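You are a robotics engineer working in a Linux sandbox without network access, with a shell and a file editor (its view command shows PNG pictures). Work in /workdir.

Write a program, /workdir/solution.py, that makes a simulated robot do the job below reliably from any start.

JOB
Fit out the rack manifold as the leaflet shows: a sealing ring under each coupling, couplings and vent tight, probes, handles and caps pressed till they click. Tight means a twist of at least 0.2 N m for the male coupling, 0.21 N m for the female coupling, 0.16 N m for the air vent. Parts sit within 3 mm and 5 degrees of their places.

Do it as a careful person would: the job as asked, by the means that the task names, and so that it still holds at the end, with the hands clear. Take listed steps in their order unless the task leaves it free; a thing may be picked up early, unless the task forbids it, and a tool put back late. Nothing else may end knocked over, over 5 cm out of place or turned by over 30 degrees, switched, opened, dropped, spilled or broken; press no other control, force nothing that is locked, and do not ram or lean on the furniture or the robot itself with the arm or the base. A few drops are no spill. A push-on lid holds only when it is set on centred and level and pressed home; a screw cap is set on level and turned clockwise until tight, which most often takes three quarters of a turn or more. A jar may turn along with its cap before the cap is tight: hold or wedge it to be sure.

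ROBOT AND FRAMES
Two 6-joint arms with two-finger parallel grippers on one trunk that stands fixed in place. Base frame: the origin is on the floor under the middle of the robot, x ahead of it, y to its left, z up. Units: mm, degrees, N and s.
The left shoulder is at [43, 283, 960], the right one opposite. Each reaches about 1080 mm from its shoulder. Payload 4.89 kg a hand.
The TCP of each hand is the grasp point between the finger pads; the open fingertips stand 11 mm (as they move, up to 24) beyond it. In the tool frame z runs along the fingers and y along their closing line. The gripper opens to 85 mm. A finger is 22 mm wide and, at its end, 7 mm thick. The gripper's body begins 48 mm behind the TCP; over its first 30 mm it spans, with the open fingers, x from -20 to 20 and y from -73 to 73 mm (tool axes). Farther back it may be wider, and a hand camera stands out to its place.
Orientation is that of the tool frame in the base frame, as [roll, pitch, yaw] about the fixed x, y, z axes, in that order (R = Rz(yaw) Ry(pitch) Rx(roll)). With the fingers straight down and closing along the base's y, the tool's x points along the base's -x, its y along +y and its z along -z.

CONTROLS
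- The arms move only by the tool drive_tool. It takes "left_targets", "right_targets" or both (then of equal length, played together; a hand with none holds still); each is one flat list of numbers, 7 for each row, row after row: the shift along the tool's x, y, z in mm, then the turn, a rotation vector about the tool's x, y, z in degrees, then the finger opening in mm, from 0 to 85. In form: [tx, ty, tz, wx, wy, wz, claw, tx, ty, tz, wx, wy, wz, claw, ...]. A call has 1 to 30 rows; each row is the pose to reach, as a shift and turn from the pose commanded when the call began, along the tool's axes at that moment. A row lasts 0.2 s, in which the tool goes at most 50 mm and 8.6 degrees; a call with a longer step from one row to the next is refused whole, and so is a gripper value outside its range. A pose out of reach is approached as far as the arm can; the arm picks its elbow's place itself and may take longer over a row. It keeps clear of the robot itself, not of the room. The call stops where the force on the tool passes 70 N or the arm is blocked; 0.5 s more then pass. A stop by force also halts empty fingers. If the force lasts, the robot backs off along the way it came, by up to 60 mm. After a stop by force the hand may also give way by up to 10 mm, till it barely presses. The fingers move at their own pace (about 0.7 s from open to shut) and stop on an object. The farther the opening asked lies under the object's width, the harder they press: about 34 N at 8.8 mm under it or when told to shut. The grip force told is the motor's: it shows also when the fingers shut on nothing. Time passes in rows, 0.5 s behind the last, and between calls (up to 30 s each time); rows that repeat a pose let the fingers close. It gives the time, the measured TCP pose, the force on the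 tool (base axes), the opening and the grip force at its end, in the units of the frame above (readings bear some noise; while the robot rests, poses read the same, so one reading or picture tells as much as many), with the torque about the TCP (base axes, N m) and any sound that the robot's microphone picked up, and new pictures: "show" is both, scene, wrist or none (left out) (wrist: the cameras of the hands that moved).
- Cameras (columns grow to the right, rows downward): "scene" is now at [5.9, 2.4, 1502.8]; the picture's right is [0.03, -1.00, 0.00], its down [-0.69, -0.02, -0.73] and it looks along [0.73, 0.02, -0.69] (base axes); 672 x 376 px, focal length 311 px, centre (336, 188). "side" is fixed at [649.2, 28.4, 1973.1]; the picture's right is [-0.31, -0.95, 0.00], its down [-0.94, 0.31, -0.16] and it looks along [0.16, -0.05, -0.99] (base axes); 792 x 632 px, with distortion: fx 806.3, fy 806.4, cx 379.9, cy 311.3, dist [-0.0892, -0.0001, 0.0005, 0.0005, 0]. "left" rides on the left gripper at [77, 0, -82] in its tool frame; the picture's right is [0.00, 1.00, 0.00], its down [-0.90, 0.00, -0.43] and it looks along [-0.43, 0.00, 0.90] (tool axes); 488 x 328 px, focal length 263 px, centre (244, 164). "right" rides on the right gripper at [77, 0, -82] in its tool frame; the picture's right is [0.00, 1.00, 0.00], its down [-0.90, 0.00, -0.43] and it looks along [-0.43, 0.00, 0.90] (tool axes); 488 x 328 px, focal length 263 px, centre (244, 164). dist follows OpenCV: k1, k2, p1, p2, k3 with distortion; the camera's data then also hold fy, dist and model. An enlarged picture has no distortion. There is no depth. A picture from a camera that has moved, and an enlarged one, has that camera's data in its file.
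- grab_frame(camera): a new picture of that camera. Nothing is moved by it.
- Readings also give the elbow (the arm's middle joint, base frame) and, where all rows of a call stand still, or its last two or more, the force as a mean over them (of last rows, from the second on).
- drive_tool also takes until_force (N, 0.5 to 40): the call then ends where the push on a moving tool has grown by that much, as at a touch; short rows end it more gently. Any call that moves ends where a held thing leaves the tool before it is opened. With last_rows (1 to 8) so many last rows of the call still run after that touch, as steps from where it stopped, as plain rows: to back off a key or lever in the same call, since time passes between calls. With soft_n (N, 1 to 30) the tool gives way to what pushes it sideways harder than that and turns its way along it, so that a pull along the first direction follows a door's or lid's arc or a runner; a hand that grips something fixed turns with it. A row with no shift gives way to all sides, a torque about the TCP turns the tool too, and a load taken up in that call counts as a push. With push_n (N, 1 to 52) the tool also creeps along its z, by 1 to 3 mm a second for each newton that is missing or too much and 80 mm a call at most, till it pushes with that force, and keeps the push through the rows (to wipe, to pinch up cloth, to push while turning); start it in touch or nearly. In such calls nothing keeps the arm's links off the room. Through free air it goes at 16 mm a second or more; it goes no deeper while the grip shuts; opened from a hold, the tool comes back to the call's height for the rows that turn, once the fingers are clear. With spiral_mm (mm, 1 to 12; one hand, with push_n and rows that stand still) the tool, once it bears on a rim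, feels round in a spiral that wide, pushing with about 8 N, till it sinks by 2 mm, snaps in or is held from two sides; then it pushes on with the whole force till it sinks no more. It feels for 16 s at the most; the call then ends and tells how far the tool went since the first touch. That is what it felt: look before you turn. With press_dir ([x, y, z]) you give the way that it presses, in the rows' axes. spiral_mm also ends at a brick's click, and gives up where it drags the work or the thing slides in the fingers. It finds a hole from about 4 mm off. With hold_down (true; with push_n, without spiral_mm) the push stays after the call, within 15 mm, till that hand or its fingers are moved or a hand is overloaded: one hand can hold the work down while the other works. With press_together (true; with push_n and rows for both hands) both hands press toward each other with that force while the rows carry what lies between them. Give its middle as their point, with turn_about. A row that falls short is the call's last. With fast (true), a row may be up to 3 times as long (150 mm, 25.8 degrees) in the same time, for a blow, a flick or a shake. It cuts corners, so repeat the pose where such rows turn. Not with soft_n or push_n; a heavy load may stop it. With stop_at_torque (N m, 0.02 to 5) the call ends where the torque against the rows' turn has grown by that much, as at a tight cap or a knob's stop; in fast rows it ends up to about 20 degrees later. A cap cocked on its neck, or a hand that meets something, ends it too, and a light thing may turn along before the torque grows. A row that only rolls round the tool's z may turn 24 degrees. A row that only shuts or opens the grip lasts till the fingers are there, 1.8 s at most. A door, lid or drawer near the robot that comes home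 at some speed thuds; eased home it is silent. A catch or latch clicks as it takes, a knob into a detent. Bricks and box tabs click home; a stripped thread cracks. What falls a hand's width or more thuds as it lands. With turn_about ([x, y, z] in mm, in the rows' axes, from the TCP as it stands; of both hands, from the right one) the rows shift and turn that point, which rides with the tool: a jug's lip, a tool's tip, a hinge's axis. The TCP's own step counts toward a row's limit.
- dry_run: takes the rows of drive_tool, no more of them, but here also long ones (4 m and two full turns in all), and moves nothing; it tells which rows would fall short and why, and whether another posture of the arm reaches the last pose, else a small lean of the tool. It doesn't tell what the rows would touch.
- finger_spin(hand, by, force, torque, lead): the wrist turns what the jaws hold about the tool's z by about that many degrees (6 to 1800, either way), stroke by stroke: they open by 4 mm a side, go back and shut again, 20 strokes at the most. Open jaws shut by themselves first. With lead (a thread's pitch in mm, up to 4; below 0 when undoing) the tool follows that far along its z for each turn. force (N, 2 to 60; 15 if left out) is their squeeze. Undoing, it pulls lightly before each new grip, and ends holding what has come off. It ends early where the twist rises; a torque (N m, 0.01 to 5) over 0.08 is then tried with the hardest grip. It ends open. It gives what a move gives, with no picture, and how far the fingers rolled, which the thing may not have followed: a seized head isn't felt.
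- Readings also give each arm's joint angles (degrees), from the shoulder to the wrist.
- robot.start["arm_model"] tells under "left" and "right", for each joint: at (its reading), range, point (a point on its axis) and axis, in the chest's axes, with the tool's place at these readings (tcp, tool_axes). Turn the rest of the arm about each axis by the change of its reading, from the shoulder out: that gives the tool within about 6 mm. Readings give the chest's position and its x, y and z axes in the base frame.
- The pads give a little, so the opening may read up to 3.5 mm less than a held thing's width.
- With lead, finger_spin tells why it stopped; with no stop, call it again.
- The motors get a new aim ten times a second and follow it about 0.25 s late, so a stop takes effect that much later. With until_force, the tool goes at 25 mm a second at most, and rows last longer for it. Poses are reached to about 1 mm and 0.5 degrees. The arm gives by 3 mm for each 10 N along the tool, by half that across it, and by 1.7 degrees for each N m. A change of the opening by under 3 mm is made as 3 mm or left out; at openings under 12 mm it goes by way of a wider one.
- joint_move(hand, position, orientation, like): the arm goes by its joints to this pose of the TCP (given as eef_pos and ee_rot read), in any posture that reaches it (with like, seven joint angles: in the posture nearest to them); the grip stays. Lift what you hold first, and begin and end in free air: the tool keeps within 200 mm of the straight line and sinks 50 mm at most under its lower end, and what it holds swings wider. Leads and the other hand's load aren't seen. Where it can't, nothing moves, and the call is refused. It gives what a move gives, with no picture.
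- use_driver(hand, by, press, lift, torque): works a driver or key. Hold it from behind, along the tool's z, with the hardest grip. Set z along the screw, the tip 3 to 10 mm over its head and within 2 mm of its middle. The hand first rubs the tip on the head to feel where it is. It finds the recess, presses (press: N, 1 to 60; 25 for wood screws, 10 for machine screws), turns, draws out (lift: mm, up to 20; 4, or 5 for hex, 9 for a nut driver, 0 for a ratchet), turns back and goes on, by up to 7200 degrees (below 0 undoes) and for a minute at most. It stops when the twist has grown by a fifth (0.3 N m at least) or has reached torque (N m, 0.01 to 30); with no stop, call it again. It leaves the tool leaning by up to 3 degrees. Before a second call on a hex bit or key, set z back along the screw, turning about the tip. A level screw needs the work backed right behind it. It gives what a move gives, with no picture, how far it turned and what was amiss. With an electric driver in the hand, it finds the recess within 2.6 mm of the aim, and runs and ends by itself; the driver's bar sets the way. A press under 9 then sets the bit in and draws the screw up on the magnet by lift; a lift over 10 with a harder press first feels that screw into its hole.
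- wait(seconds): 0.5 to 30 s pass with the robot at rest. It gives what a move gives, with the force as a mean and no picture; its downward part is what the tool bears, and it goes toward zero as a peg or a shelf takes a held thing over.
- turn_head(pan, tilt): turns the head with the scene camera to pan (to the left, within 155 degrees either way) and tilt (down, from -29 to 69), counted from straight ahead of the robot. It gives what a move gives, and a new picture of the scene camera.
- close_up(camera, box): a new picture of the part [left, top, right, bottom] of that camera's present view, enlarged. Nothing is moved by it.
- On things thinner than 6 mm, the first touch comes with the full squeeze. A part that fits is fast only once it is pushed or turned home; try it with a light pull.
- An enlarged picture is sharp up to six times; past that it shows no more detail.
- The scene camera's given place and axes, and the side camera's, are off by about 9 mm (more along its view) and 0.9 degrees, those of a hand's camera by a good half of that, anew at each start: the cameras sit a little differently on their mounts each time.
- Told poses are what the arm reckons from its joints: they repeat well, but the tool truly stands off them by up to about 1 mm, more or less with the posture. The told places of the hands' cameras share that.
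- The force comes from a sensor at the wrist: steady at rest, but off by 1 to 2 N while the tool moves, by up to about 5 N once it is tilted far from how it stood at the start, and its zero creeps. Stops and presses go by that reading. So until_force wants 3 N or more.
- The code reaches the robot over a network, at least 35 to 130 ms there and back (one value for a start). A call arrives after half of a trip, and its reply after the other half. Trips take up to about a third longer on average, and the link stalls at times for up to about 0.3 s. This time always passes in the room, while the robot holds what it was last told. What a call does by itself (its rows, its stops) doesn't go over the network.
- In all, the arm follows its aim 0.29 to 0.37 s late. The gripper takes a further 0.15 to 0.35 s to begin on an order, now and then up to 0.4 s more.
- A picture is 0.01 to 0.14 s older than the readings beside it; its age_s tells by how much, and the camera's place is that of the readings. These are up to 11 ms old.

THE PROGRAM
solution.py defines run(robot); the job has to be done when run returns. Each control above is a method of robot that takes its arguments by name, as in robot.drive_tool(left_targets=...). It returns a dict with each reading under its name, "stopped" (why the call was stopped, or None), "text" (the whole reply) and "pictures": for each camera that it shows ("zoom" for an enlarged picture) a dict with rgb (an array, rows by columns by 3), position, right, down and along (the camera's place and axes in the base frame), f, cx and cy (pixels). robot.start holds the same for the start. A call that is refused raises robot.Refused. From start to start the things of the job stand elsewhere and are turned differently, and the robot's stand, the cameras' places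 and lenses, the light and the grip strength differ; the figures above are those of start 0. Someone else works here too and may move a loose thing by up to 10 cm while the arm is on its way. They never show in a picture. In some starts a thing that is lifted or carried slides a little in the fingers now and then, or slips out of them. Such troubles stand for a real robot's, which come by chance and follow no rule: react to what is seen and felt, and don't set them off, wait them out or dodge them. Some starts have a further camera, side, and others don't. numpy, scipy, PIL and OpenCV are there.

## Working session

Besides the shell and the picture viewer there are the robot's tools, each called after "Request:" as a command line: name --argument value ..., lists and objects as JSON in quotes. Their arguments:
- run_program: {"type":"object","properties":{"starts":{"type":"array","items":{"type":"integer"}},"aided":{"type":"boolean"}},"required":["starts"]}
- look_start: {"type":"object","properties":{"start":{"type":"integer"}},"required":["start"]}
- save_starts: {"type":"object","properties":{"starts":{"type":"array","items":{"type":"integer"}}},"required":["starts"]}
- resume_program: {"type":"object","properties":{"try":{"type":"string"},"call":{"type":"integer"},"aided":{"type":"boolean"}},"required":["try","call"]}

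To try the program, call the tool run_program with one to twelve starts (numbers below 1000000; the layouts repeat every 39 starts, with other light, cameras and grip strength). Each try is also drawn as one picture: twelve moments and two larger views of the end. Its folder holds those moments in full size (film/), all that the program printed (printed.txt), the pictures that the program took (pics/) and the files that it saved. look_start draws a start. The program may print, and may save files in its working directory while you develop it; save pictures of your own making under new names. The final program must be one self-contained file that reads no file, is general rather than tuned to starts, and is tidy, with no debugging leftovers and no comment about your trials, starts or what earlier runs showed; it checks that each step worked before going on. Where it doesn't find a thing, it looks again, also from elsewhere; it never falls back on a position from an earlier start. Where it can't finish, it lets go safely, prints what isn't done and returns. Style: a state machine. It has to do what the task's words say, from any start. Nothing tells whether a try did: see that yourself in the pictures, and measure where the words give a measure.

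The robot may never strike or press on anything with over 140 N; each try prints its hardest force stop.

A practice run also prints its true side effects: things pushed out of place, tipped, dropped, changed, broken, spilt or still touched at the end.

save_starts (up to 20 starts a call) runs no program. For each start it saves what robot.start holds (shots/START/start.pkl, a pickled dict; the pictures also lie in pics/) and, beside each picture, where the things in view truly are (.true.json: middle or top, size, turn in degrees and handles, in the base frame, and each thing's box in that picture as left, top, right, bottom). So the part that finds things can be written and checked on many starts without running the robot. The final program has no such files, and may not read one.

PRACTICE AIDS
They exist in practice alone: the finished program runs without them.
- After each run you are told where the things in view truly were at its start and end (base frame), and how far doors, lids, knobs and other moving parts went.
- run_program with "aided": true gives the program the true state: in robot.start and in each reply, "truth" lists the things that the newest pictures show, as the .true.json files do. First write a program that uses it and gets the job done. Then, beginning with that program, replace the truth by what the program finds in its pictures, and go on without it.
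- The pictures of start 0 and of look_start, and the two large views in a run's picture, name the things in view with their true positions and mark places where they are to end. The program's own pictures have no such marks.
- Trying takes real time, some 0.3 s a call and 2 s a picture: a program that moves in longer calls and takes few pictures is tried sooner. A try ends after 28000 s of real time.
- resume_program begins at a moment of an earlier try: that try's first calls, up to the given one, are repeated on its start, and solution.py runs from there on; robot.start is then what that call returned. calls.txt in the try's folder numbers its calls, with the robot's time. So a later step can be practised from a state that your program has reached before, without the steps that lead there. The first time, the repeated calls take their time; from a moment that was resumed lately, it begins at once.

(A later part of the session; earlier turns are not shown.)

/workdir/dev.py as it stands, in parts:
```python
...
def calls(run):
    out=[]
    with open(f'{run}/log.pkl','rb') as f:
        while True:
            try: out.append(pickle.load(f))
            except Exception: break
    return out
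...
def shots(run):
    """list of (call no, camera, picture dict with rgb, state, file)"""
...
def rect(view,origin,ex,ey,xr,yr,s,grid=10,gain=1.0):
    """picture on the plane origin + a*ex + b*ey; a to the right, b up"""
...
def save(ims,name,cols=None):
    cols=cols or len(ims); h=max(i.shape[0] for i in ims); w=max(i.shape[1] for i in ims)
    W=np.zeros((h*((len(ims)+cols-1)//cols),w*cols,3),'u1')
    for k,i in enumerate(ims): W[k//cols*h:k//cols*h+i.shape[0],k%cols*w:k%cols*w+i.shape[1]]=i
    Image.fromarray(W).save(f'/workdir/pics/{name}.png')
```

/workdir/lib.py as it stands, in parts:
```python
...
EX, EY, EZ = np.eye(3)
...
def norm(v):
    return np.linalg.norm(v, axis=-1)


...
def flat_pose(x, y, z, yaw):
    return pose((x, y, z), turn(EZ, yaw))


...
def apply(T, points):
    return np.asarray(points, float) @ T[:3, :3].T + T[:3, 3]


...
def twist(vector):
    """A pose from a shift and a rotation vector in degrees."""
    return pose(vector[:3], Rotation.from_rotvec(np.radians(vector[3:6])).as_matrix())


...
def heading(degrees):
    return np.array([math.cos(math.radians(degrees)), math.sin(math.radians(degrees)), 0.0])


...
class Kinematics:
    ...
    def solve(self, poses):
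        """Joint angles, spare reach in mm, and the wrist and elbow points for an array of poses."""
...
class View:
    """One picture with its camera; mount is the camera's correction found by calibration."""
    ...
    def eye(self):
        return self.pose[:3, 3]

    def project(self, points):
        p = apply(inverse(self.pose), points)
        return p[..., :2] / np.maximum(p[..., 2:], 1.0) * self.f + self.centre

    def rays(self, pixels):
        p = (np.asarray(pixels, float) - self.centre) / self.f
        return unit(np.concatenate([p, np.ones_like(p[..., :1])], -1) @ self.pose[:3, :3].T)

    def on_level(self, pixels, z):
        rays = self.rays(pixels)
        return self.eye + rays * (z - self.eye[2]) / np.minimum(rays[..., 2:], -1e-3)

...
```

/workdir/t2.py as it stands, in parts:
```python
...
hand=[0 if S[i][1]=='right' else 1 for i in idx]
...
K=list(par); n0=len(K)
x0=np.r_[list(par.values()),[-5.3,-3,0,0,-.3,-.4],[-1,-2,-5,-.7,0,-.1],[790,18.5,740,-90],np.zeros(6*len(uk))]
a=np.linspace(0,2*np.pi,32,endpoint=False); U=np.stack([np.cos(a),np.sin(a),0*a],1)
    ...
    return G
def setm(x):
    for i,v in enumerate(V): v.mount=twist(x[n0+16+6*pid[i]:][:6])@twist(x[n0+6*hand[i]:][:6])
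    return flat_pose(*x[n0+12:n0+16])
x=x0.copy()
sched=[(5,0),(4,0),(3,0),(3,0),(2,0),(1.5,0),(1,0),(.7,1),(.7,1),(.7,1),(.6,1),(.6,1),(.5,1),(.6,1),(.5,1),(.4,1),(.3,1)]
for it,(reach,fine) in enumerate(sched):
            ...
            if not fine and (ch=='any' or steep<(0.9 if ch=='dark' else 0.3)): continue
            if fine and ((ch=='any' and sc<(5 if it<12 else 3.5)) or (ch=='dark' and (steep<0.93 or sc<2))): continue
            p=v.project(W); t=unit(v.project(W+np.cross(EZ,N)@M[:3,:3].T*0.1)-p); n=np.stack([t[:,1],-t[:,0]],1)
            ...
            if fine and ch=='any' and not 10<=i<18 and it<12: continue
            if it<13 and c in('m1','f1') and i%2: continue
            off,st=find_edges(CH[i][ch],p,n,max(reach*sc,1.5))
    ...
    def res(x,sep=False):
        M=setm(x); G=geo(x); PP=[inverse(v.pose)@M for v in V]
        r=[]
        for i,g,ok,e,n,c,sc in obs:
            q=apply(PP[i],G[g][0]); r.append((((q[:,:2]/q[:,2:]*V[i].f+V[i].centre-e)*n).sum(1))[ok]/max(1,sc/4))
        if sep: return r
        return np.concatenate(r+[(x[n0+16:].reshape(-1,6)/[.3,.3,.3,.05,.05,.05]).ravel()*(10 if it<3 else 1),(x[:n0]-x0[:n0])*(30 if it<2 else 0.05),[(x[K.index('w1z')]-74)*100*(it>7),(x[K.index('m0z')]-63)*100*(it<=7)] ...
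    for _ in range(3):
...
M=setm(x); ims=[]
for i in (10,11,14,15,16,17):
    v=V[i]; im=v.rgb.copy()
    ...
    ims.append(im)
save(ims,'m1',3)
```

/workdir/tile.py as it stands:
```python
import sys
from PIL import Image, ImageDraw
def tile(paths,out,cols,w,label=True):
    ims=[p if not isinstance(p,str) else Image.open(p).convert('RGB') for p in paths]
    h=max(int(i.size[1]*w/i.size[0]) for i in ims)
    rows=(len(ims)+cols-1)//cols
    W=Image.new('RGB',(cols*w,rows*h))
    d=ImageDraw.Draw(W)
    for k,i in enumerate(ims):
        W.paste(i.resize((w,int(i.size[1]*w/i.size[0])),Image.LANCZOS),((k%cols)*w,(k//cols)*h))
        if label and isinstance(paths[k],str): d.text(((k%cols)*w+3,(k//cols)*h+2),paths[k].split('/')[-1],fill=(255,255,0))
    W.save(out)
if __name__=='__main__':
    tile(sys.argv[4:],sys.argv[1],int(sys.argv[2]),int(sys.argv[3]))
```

View /workdir/pics/m1.png

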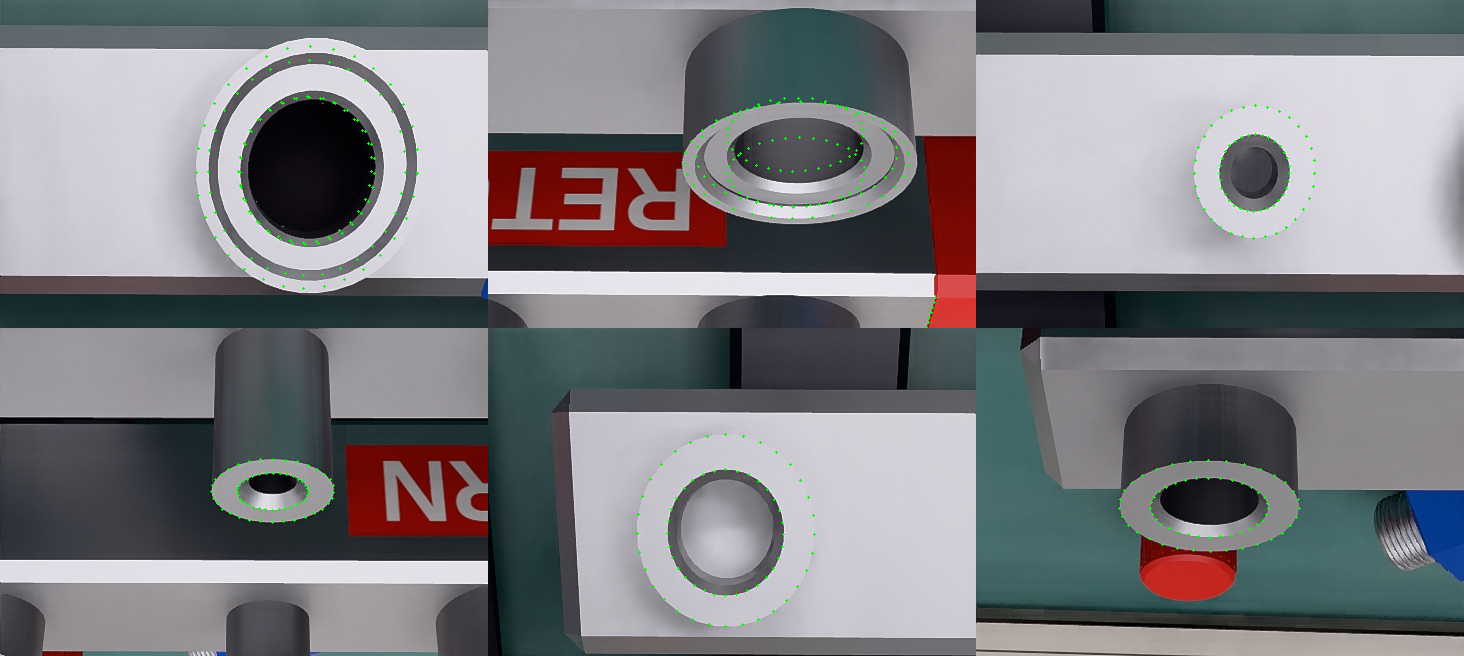

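```bash
cd /workdir; python3 - <<'EOF'
import re
s=open('t2.py').read()
s=re.sub(r"par=dict\(.*?v3z=64\)","""par=dict(xm=-26.6,xf=38.3,xw=87.8,xv=142.6,y=42.2,b0=-73,b1=-54.9,bz=46,
 m0r=8.9,m0z=57.6,m1r=9.6,m1z=58.5,m2r=13.8,m2z=60.5,m3r=15.3,m3z=60.5,
 f0r=11.05,f0z=57.6,f1r=11.7,f1z=58.5,f2r=16.2,f2z=60.5,f3r=17.7,f3z=60.5,w1r=4.56,w1z=70,w3r=7.85,w3z=70,v1r=7.7,v1z=59.8,v3r=11.8,v3z=59.8)""",s,flags=re.S)
s=s.replace("(x[K.index('w1z')]-74)","(x[K.index('w1z')]-70)").replace("(x[K.index('m0z')]-63)","(x[K.index('m0z')]-57.6)")
s=s.replace("[-5.3,-3,0,0,-.3,-.4],[-1,-2,-5,-.7,0,-.1]","[-5.35,-3.25,-.8,0,-.37,-.34],[-.5,-1.25,-7.5,-.73,-.09,-.09]").replace("[790,18.5,740,-90]","[790.2,18.8,739.5,-90.1]")
s=s.replace("sched=[(5,0),(4,0),(3,0),(3,0),(2,0),(1.5,0),(1,0),","sched=[(1,0),(1,0),(.7,1),(.7,1),(.7,1),(.7,1),(.7,1),").replace("(it>7)","1").replace("(it<=7)","0")
s=s.replace("for i in (10,11,14,15,16,17):","for i in (10,11,12,13):").replace("save(ims,'m1',3)","save(ims,'m1',4)")
open('t2.py','w').write(s)
EOF
python3 t2.py | tail -4
```

```text
{10: (0, 0), 11: (0, 0), 12: (0, 0), 13: (0, 0), 14: (0, 0), 15: (0, 0), 16: (0, 0), 17: (0, 0)}
16 2163 0.158 [ -5.49  -4.93   3.06   0.04  -0.34  -0.37  -0.64  -3.4   -3.68  -0.8   -0.05  -0.12 790.27  18.85 737.05 -90.04]
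{'xm': -26.67, 'xf': 38.29, 'xw': 87.78, 'xv': 142.65, 'y': 42.17, 'b0': -73.03, 'b1': -54.84, 'bz': 44.17, 'm0r': 8.93, 'm0z': 55.44, 'm1r': 9.16, 'm1z': 62.98, 'm2r': 13.25, 'm2z': 63.54, 'm3r': 14.89, 'm3z': 62.45, 'f0r': 11.08, 'f0z': 55.92, 'f1r': 11.28, 'f1z': 61.09, 'f2r': 15.43, 'f2z': 62.63, 'f3r': 17.04, 'f3z': 62.62, 'w1r': 4.5, 'w1z': 70.0, 'w3r': 7.74, 'w3z': 69.97, 'v1r': 7.61, 'v1z': 59.68, 'v3r': 11.62, 'v3z': 59.66}
[0.28 0.17 0.1  0.02 0.03 0.01]
```

View /workdir/pics/m1.png

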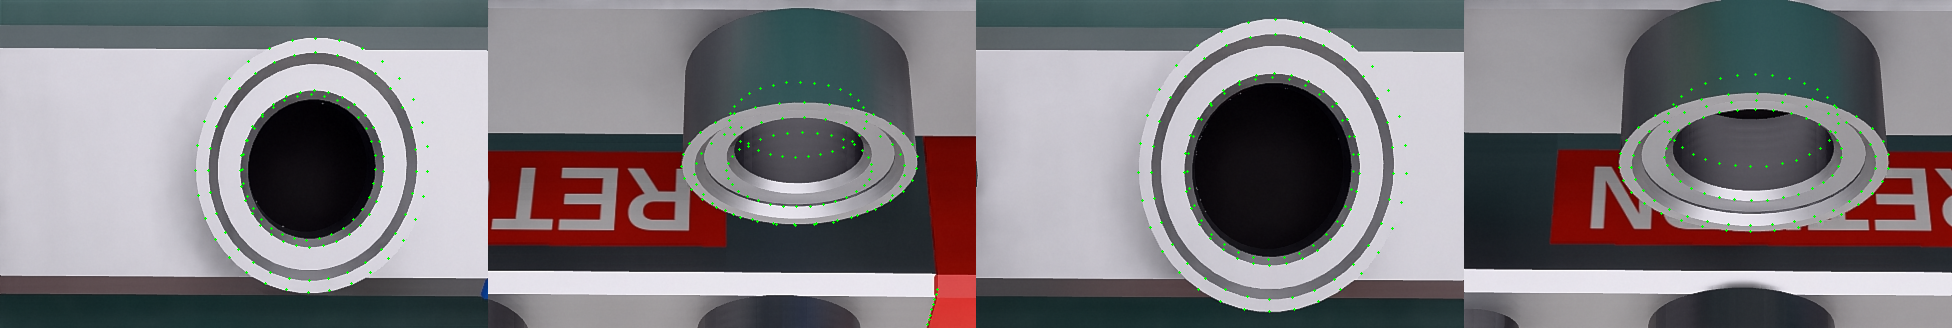

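```bash
cd /workdir; python3 - <<'EOF'
import re
s=open('t2.py').read()
s=s.replace("v3z=59.8)","v3z=59.8,fr=0,fl=0,k1=0)")
s=s.replace("def setm(x):\n","F0=[v.f for v in V]\ndef setm(x):\n    for i,v in enumerate(V): v.f=F0[i]*(1+x[K.index('fr')+hand[i]]/100)\n")
s=s.replace("m0z=57.6,m1r=9.6,m1z=58.5,m2r=13.8,m2z=60.5,m3r=15.3,m3z=60.5","m0z=59.5,m1r=9.5,m1z=60.5,m2r=13.6,m2z=62.5,m3r=15.2,m3z=62.5").replace("f0z=57.6,f1r=11.7,f1z=58.5,f2r=16.2,f2z=60.5,f3r=17.7,f3z=60.5","f0z=59.5,f1r=11.6,f1z=60.5,f2r=15.9,f2z=62.5,f3r=17.5,f3z=62.5").replace("bz=46","bz=48")
s=s.replace("(30 if it<2 else 0.05)","np.where(np.arange(n0)>=n0-3,0.05,(30 if it<2 else 0.05))")
s=s.replace("if it<13 and c in('m1','f1') and i%2: continue","if c in('m1','f1') and i%2 and 10<=i<18: continue")
open('t2.py','w').write(s)
EOF
python3 t2.py | grep -v '^{10'; python3 -c "
from dev import *
for s in shots('runs/008_start0')[:4]: print({k:v for k,v in s[2].items() if k!='rgb'})
print([c[2] for c in calls('runs/008_start0') if c[1]=='close_up'][:2])
import pickle
print([pickle.load(open(f'shots/{s}/start.pkl','rb'))['pictures']['right']['f'] for s in range(12)])
print([pickle.load(open(f'shots/{s}/start.pkl','rb'))['pictures']['scene']['f'] for s in range(12)])
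"
```

```text
0 2433 0.667 [ -4.81  -0.17  -8.44  -0.39  -0.48  -0.42  -1.36   2.71 -16.41  -0.85   0.14  -0.17 790.29  18.8  748.52 -89.99]
1 2444 0.662 [ -5.25   2.73 -15.95  -0.48  -0.29  -0.54  -1.75   6.24 -24.44  -0.79   0.25  -0.3  790.32  18.8  755.66 -89.83]
2 2101 0.535 [ -5.44   3.39 -17.34  -0.38  -0.23  -0.46  -1.34   7.7  -29.36  -0.58   0.15  -0.17 790.32  18.97 750.41 -89.96]
3 2079 0.238 [ -5.69   1.13 -11.2   -0.07  -0.21  -0.44  -0.82   3.4  -19.97  -0.76   0.02  -0.18 790.33  18.92 745.87 -89.96]
4 2125 0.188 [ -5.81  -0.93  -6.15   0.02  -0.25  -0.38  -0.71   0.84 -14.08  -0.77  -0.01  -0.13 790.32  18.89 742.71 -90.02]
5 2131 0.184 [ -5.92  -1.4   -5.34   0.03  -0.23  -0.36  -0.76   0.23 -12.68  -0.78  -0.01  -0.11 790.3   18.86 742.08 -90.04]
6 2129 0.171 [ -5.82  -2.65  -2.65   0.02  -0.25  -0.36  -0.8   -0.98 -10.01  -0.76  -0.01  -0.09 790.29  18.85 740.36 -90.06]
7 2129 0.163 [ -5.56  -4.7    2.1    0.02  -0.32  -0.36  -0.86  -2.94  -5.54  -0.73   0.    -0.09 790.28  18.83 737.44 -90.05]
8 2130 0.162 [ -5.51  -5.12   3.11   0.02  -0.33  -0.37  -0.91  -3.33  -4.59  -0.72   0.01  -0.1  790.28  18.83 736.83 -90.05]
9 2129 0.165 [ -5.51  -5.17   3.25   0.02  -0.33  -0.37  -0.96  -3.39  -4.48  -0.72   0.03  -0.1  790.27  18.83 736.75 -90.04]
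10 2129 0.161 [ -5.51  -5.06   3.14   0.03  -0.33  -0.37  -0.97  -3.31  -4.85  -0.73   0.03  -0.1  790.28  18.84 736.89 -90.04]
11 2129 0.159 [ -5.51  -5.05   3.13   0.03  -0.33  -0.37  -0.96  -3.29  -4.96  -0.73   0.03  -0.1  790.29  18.84 736.9  -90.04]
12 2127 0.158 [ -5.51  -4.93   3.01   0.03  -0.33  -0.37  -0.95  -3.21  -5.48  -0.75   0.03  -0.1  790.3   18.86 737.03 -90.04]
13 2130 0.161 [ -5.51  -5.03   3.14   0.03  -0.33  -0.37  -0.91  -3.31  -5.07  -0.74   0.02  -0.1  790.29  18.85 736.9  -90.04]
14 2127 0.156 [ -5.51  -4.92   3.05   0.03  -0.33  -0.37  -0.9   -3.23  -5.49  -0.75   0.02  -0.1  790.3   18.86 737.02 -90.03]
15 2127 0.156 [ -5.51  -4.89   2.99   0.04  -0.33  -0.37  -0.88  -3.22  -5.59  -0.76   0.02  -0.11 790.3   18.87 737.06 -90.03]
16 2118 0.158 [ -5.51  -4.89   2.96   0.04  -0.33  -0.37  -0.87  -3.21  -5.63  -0.76   0.01  -0.11 790.3   18.87 737.07 -90.03]
{'xm': -26.66, 'xf': 38.24, 'xw': 87.78, 'xv': 142.66, 'y': 42.14, 'b0': -73.01, 'b1': -54.83, 'bz': 44.24, 'm0r': 8.92, 'm0z': 55.6, 'm1r': 9.17, 'm1z': 62.65, 'm2r': 13.25, 'm2z': 63.57, 'm3r': 14.89, 'm3z': 62.49, 'f0r': 11.05, 'f0z': 55.93, 'f1r': 11.25, 'f1z': 61.48, 'f2r': 15.44, 'f2z': 62.63, 'f3r': 17.05, 'f3z': 62.62, 'w1r': 4.51, 'w1z': 70.0, 'w3r': 7.74, 'w3z': 69.97, 'v1r': 7.61, 'v1z': 59.72, 'v3r': 11.62, 'v3z': 59.69, 'fr': 0.05, 'fl': 0.96, 'k1': -0.0}
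[0.27 0.17 0.09 0.02 0.03 0.01]
{'position': array([ 744.1,    0.8, 1096.8]), 'right': array([0.  , 1.  , 0.03]), 'down': array([ 0.88, -0.02,  0.48]), 'along': array([ 0.48,  0.03, -0.88]), 'f': 263.3, 'cx': 244.0, 'cy': 164.0, 'age_s': 0.023}
{'position': array([ 744.2,    0.5, 1096.6]), 'right': array([0.  , 1.  , 0.04]), 'down': array([ 0.88, -0.02,  0.48]), 'along': array([ 0.48,  0.03, -0.88]), 'f': 731.8, 'cx': 245.8, 'cy': 428.6, 'age_s': 0.042}
{'position': array([791.6, -56.1, 959.8]), 'right': array([-1., -0., -0.]), 'down': array([-0.  ,  0.9 ,  0.43]), 'along': array([ 0.  ,  0.43, -0.9 ]), 'f': 263.3, 'cx': 244.0, 'cy': 164.0, 'age_s': 0.02}
{'position': array([791.6, -56. , 959.6]), 'right': array([-1.,  0., -0.]), 'down': array([-0.  ,  0.9 ,  0.43]), 'along': array([ 0.  ,  0.43, -0.9 ]), 'f': 447.2, 'cx': 243.4, 'cy': 179.7, 'age_s': 0.02}
[{'camera': 'right', 'box': [155.5753041861454, 9.820499858441316, 331.08172241096264, 127.78383014069556]}, {'camera': 'right', 'box': [100.65669209544063, 58.16495778411053, 387.96691309432424, 251.27510632434377]}]
[263.3, 263.3, 263.3, 263.3, 263.3, 263.3, 263.3, 263.3, 263.3, 263.3, 263.3, 263.3]
[310.7, 242.7, 301.3, 258.2, 226.0, 266.5, 293.4, 268.1, 283.6, 307.9, 232.9, 308.1]
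```

```bash
cd /workdir; python3 - <<'EOF'
import re
s=open('t2.py').read()
s=re.sub(r"par=dict\(.*?k1=0\)","""par=dict(xm=-26.6,xf=38.3,xw=87.8,xv=142.6,y=42.2,b0=-73,b1=-54.9,bz=50.2,
 m0r=8.9,m0z=61.7,m1r=9.7,m1z=62.5,m2r=13.8,m2z=64.5,m3r=15.4,m3z=64.5,
 f0r=11.05,f0z=61.7,f1r=11.9,f1z=62.5,f2r=16.1,f2z=64.5,f3r=17.7,f3z=64.5,w1r=4.65,w1z=72,w3r=8,w3z=72,v1r=7.85,v1z=62,v3r=12,v3z=62,fr=0,fl=0,k1=0)""",s,flags=re.S)
s=s.replace("(x[K.index('w1z')]-70)*100*1","(x[K.index('w1z')]-72)*100,(x[K.index('v1z')]-x[K.index('bz')]-11.8)*100*(it<13),x[n0-3]*100,x[n0-2]*100")
s=s.replace("[-5.35,-3.25,-.8,0,-.37,-.34],[-.5,-1.25,-7.5,-.73,-.09,-.09]","[-5.5,-1.2,-5,0,-.3,-.34],[-.6,.3,-11.5,-.73,-.0,-.09]").replace("739.5","740")
s=s.replace("sc<(5 if it<12 else 3.5)","sc<(5 if c not in ('w1','v1') else 2.2)")
open('t2.py','w').write(s)
EOF
python3 t2.py | grep -v '^{10' | tail -8
```

```text
11 2100 0.176 [ -5.97   1.2  -10.43  -0.    -0.25  -0.29  -0.71   2.84 -16.9   -0.8   -0.05  -0.09 790.22  18.8  743.92 -90.07]
12 2359 0.21 [ -6.12   0.76  -9.67  -0.02  -0.21  -0.28  -0.56   2.71 -16.58  -0.78  -0.07  -0.13 790.26  18.78 743.57 -90.04]
13 2363 0.189 [ -6.02   0.16  -8.12   0.02  -0.24  -0.3   -0.5    2.31 -15.18  -0.71  -0.08  -0.14 790.26  18.82 742.24 -90.05]
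14 2363 0.185 [ -6.01   0.12  -7.92   0.03  -0.23  -0.32  -0.58   2.25 -15.17  -0.72  -0.06  -0.14 790.26  18.83 742.1  -90.04]
15 2361 0.18 [ -5.99   0.15  -7.91   0.04  -0.24  -0.32  -0.6    2.29 -15.27  -0.72  -0.05  -0.13 790.27  18.84 742.09 -90.04]
16 2329 0.175 [ -5.98   0.16  -7.89   0.04  -0.24  -0.33  -0.61   2.3  -15.32  -0.72  -0.05  -0.13 790.27  18.85 742.08 -90.04]
{'xm': -26.64, 'xf': 38.35, 'xw': 87.86, 'xv': 142.9, 'y': 42.18, 'b0': -73.27, 'b1': -55.01, 'bz': 50.95, 'm0r': 8.89, 'm0z': 62.83, 'm1r': 9.57, 'm1z': 63.26, 'm2r': 13.8, 'm2z': 64.59, 'm3r': 15.46, 'm3z': 64.58, 'f0r': 11.13, 'f0z': 62.69, 'f1r': 11.67, 'f1z': 63.03, 'f2r': 15.99, 'f2z': 64.64, 'f3r': 17.67, 'f3z': 64.57, 'w1r': 4.64, 'w1z': 72.0, 'w3r': 8.03, 'w3z': 71.98, 'v1r': 7.75, 'v1z': 64.28, 'v3r': 12.06, 'v3z': 61.85, 'fr': 0.0, 'fl': 0.0, 'k1': -0.0}
[0.28 0.17 0.1  0.02 0.02 0.01]
```

View /workdir/pics/m1.png

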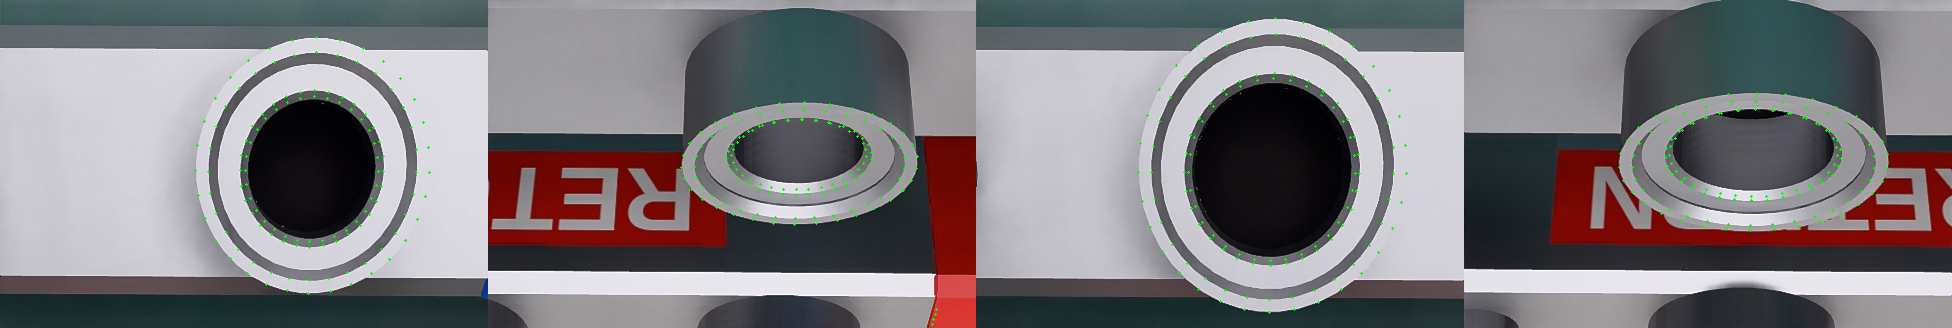

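```bash
cd /workdir
cat >> dev.py <<'EOF'
MOUNT0={'right':twist([-5.98,.16,-7.89,.04,-.24,-.33]),'left':twist([-.61,2.3,-15.32,-.72,-.05,-.13])}
def views0(run): return [View(s[2],MOUNT0.get(s[1])) for s in shots(run)]
EOF
cat > t1.py <<'EOF'
from dev import *
V=views0('runs/008_start0'); ims=[]
for i,c,yaw in ((20,(727,-285,762),163+90-90),(22,(831,-204,764),-111),(24,(657,-82,755),-18),(42,(937,214,749),-119),(44,(940,299,747.5),-136),(46,(680,440,747.5),0)):
    v=V[i]; 
    m=(np.abs(v.rgb.astype(float)-np.median(v.rgb,axis=(0,1))).max(2)>45)
    ims.append(rect(v,c,heading(yaw),heading(yaw+90),(-40,40),(-30,30),7.5,5,1.3))
save(ims,'m1',3)
EOF
python3 t1.py
```

```text
(no output)
```

View /workdir/pics/m1.png

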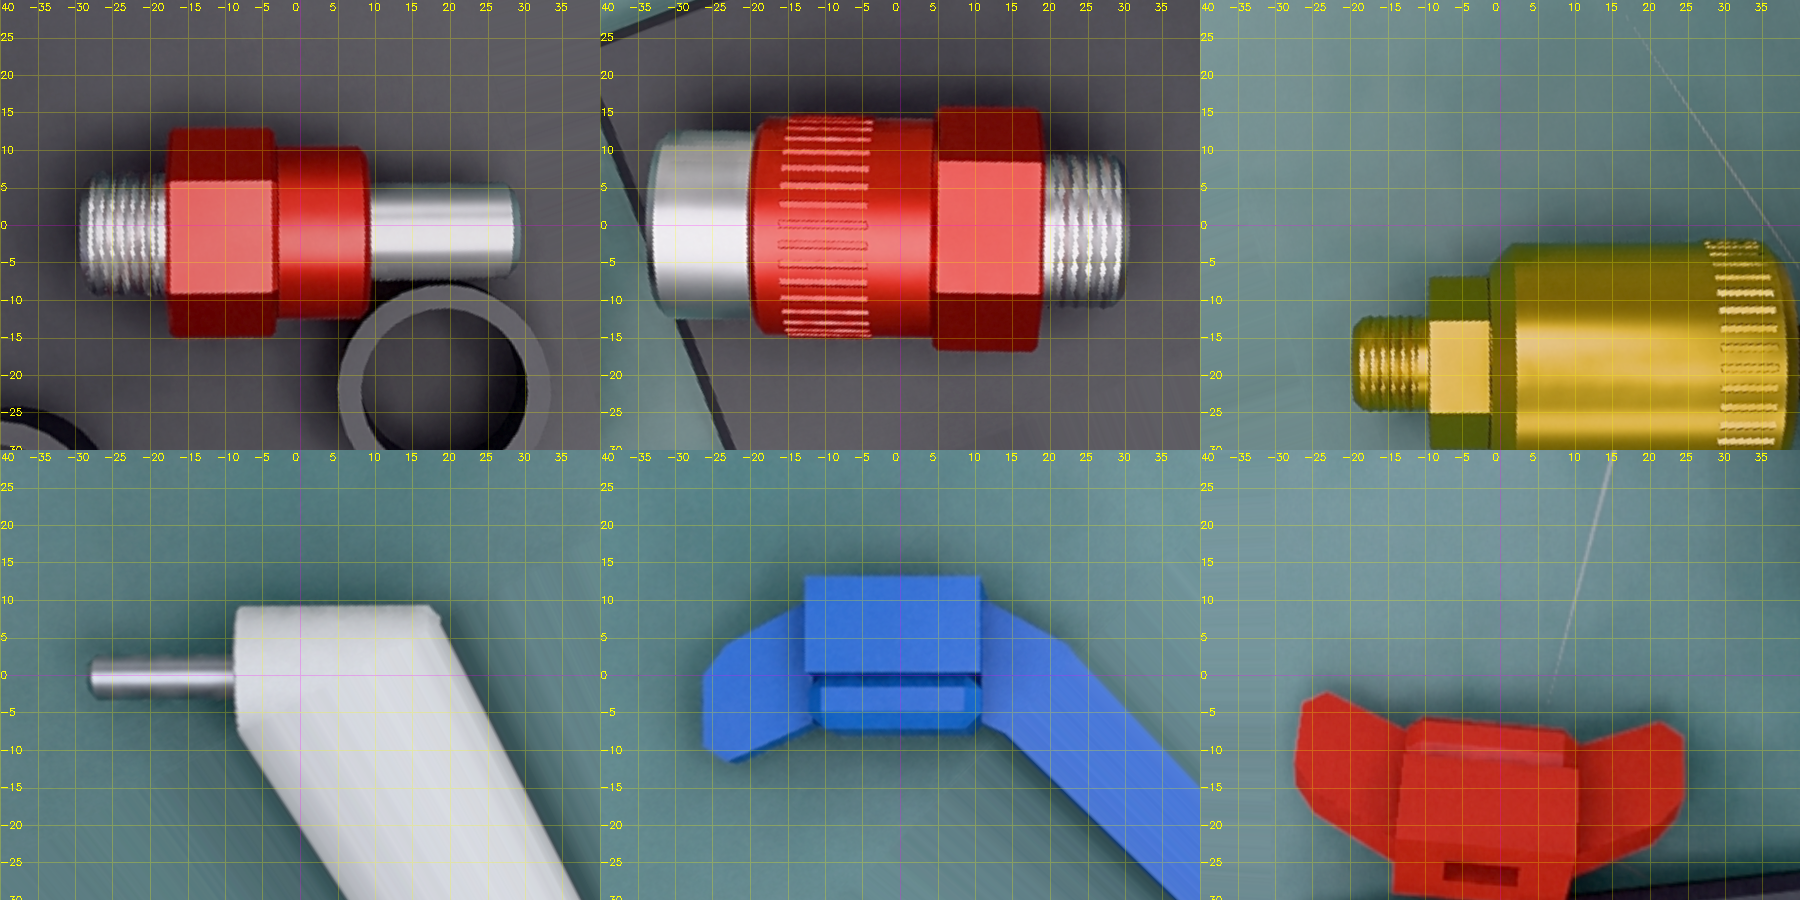

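```bash
cd /workdir; cat > t1.py <<'EOF'
from dev import *
V=views0('runs/008_start0'); ims=[]
def ld(f):
    p=json.load(open(f+'.json')); p['rgb']=np.array(Image.open(f+'.png').convert('RGB')); return View(p)
s4=ld('runs/004_start0/pics/004_zoom'); s8=ld('runs/003_start0/pics/008_zoom')
c=s4.on_level(np.array([472.,165]),749); ims.append(rect(s4,c,heading(-117.5),heading(-27.5),(-36,36),(-25,25),6.6,5,0.8))
c=s8.on_level(np.array([696.,498]),757); ims.append(rect(s8,c,heading(-18.5),heading(71.5),(-36,36),(-25,25),6.6,5,1.0))
ims.append(rect(V[48],(701,271,762.5),EX,EY,(-36,36),(-25,25),6.6,5,1.5))
ims.append(rect(V[50],(695,326,762.5),EX,EY,(-36,36),(-25,25),6.6,5,1.5))
for i in (25,27,29,43,45,47,49,51): ims.append(V[i].rgb[:,6:-7])
save(ims,'m1',4)
EOF
python3 t1.py
```

```text
(no output)
```

View /workdir/pics/m1.png

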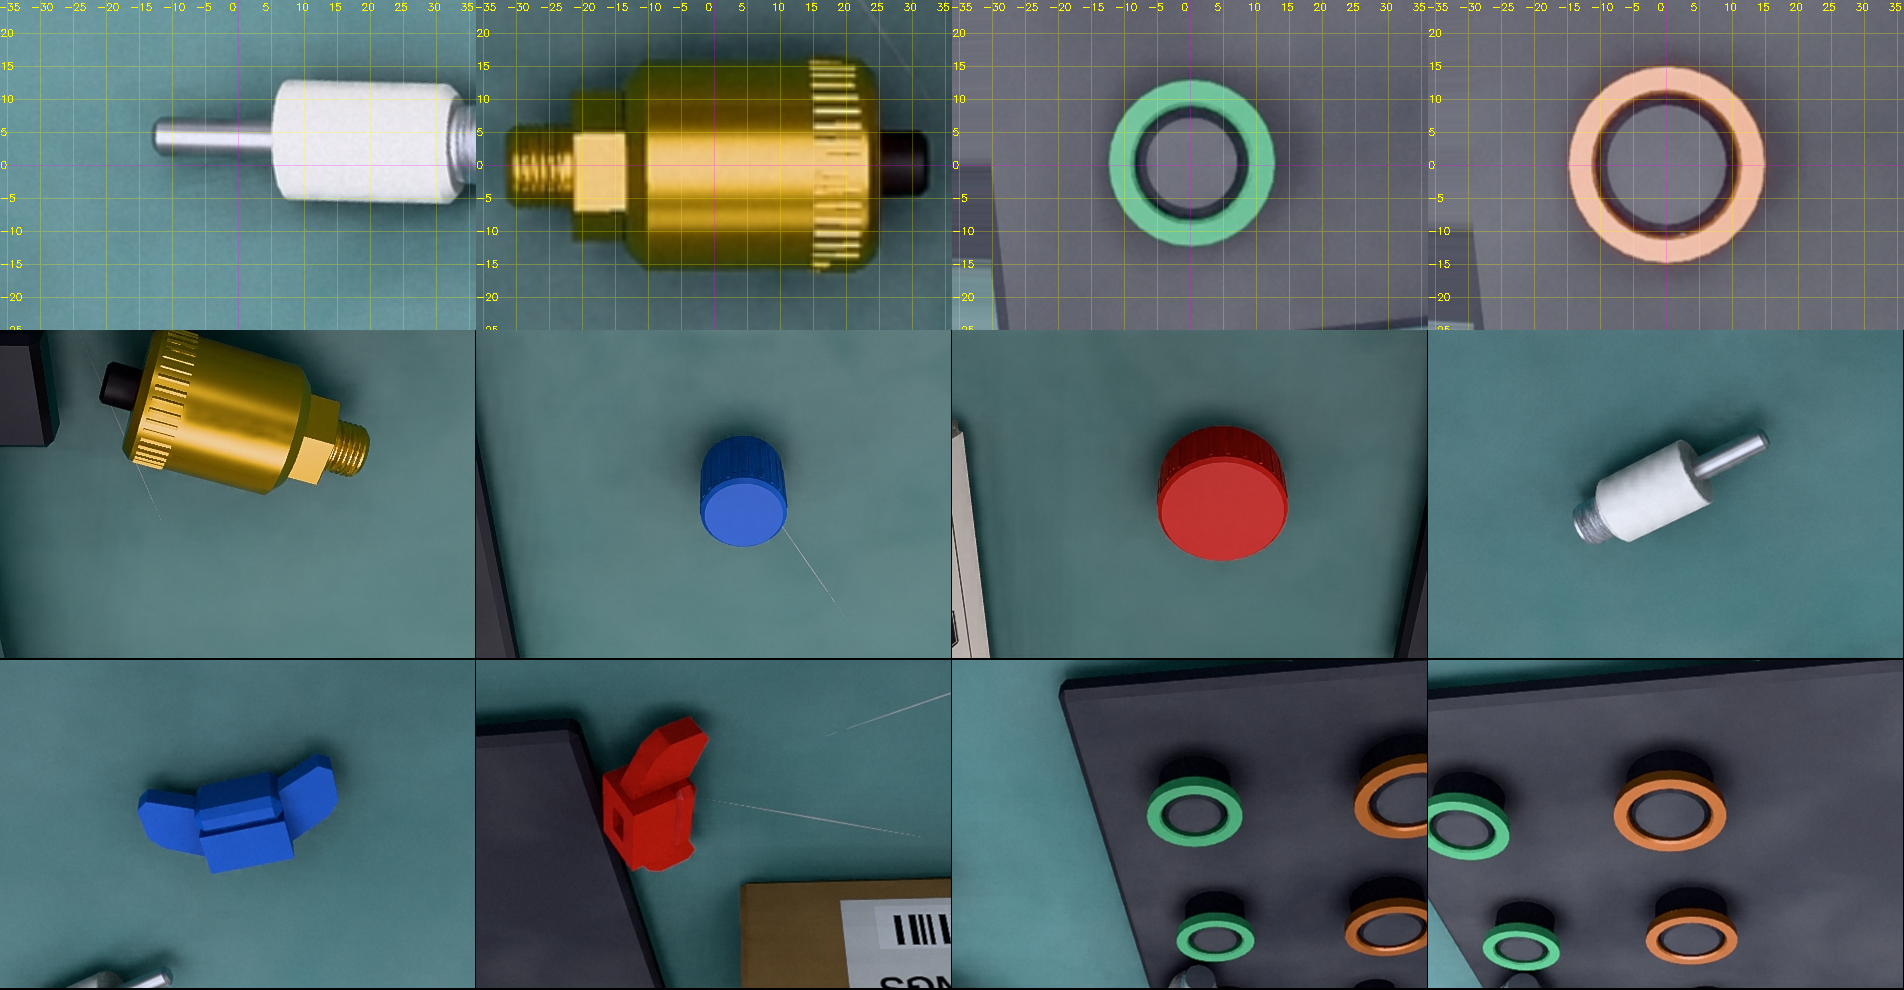

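```bash
cd /workdir
cat > t1.py <<'EOF'
from dev import *
V=views0('runs/008_start0'); ims=[]
def ld(f):
    p=json.load(open(f+'.json')); p['rgb']=np.array(Image.open(f+'.png').convert('RGB')); return View(p)
ims.append(rect(V[30],(770,-255,750),heading(0),heading(90),(-110,110),(-110,110),2.8,10,1.8))
ims.append(rect(V[52],(760,335,750),heading(6),heading(96),(-110,110),(-110,110),2.8,10,1.8))
ims.append(rect(V[53],(760,335,750),heading(6),heading(96),(-110,110),(-110,110),2.8,10,1.8))
save(ims,'m1',3)
save([V[i].rgb for i in (54,55,56)],'m2',3)
EOF
python3 t1.py
```

```text
(no output)
```

View /workdir/pics/m1.png

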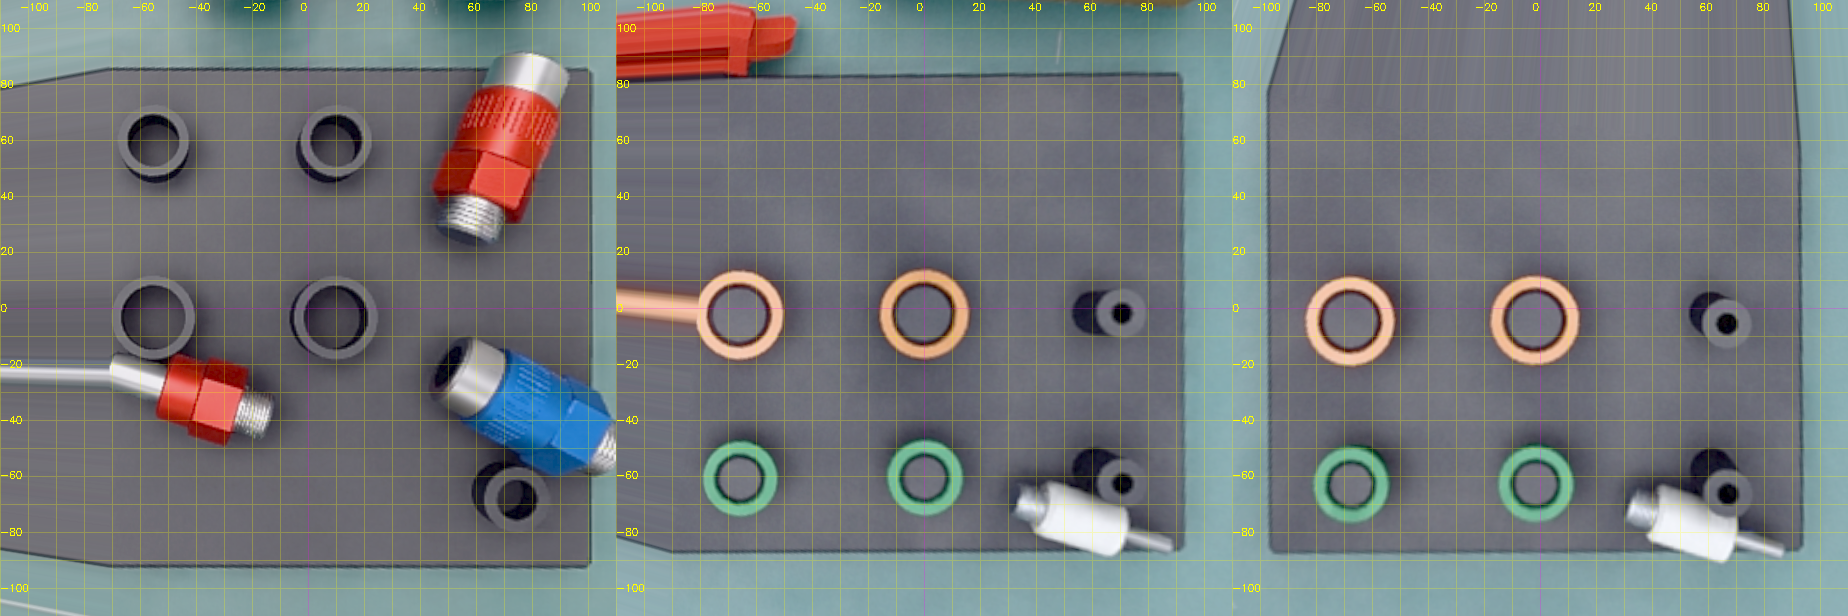

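View /workdir/pics/m2.png

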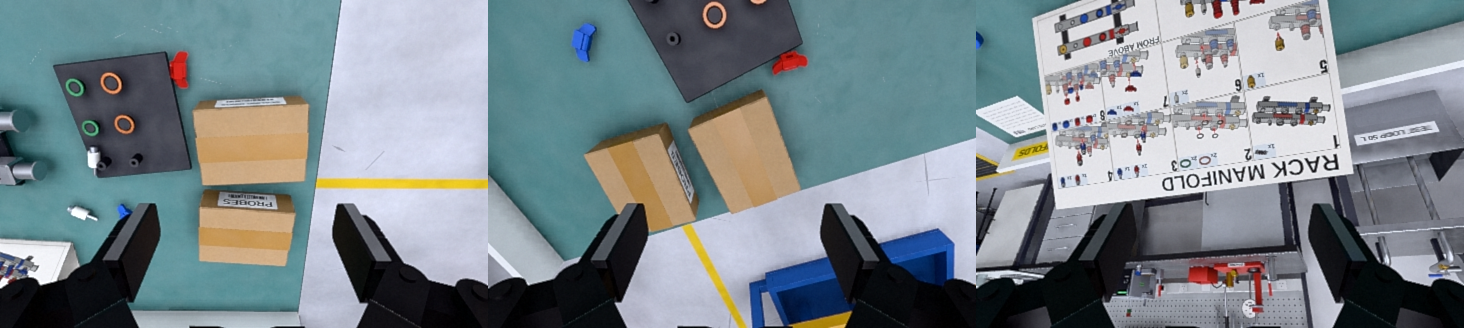

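```bash
cd /workdir; cat >> dev.py <<'EOF'
def ld(f,mount=None):
    p=json.load(open(f+'.json')); p['rgb']=np.array(Image.open(f+'.png').convert('RGB')); return View(p,mount)
def tri(*obs):
    A=np.zeros((3,3)); b=np.zeros(3)
    for v,p in obs:
        d=v.rays(np.array(p,float)); Q=np.eye(3)-np.outer(d,d); A+=Q; b+=Q@v.eye
    x=np.linalg.solve(A,b); return x,max(norm(np.cross(v.rays(np.array(p,float)),x-v.eye)) for v,p in obs).round(1)
EOF
cat > t1.py <<'EOF'
from dev import *
V=views0('runs/008_start0'); a,b,c=V[54:57]
sc=ld('runs/003_start0/pics/006_zoom'); sd=ld('runs/003_start0/pics/001_zoom')
for p in [(193,109),(309,104),(305,181),(203,185)]:
    print(min((tri((a,p),(b,q)) for q in [(201,121),(283,97),(312,191),(243,213)]),key=lambda t:t[1]))
for p in [(201,205),(297,213),(288,266),(199,261)]:
    print(min((tri((a,p),(b,q)) for q in [(97,154),(166,135),(197,219),(135,240)]),key=lambda t:t[1]))
print('leaflet'); P=[]
for s,d,h in (((108,25),(6,217),(376,173)),((569,46),(750,38),(79,208)),((535,374),(767,442),(53,17)),((100,350),(160,594),None)):
    x=tri((sc,s),(sd,d),*([(c,h)] if h else [])); print(x); P.append(x[0])
P=np.array(P); print(norm(P-np.roll(P,1,0)), c.on_level(np.array([53.,17]),742))
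# sockets
def px(v,o,yaw,x,y): return v.project(np.array(o)+heading(yaw)*x+heading(yaw+90)*y)
print('probe socket',tri((V[52],px(V[52],(760,335,750),6,70.7,-2)),(V[53],px(V[53],(760,335,750),6,66.7,-5.3))))
ims=[rect(V[31],(770,-255,760),heading(0),heading(90),(-110,110),(-110,110),2.8,10,1.8),rect(V[30],(770,-255,760),heading(0),heading(90),(-110,110),(-110,110),2.8,10,1.8)]
M=flat_pose(790.27,18.85,740,-90.04)
v=V[0]; ims.append(rect(V[32],M[:3,3]+[0,0,53],M[:3,0],M[:3,1],(-180,-60),(-110,110),2.8,10,1.4)); ims.append(rect(V[0],M[:3,3]+[0,0,53],M[:3,0],M[:3,1],(60,180),(-110,110),2.8,10,1.4))
Image.fromarray(np.hstack(ims)).save('pics/m1.png')
print(tri((V[19],(334,188)),(V[32],V[32].project(apply(M,[-107,-42.2,70])))))
EOF
python3 t1.py
```

```text
(array([721.31, 450.  , 807.7 ]), np.float64(1.8))
(array([717.58, 607.72, 802.22]), np.float64(0.5))
(array([837.46, 614.27, 798.78]), np.float64(1.5))
(array([733.75, 486.56, 981.69]), np.float64(4.0))
(array([896.26, 447.12, 785.91]), np.float64(2.1))
(array([926.75, 617.2 , 766.79]), np.float64(2.1))
(array([1041.09,  607.06,  786.57]), np.float64(3.9))
(array([1001.26,  436.83,  804.97]), np.float64(2.3))
leaflet
(array([1162.75,  155.4 , 1003.  ]), np.float64(6.6))
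(array([1135.36, -263.8 , 1001.57]), np.float64(5.4))
(array([ 984.07, -253.78,  744.92]), np.float64(3.0))
(array([1012.52,  163.84,  740.85]), np.float64(3.3))
[302.27 420.1  298.09 418.61] [ 986.76 -260.1   742.  ]
probe socket (array([821.17, 339.59, 770.35]), np.float64(0.0))
(array([747.93, 123.88, 812.32]), np.float64(1.1))
```

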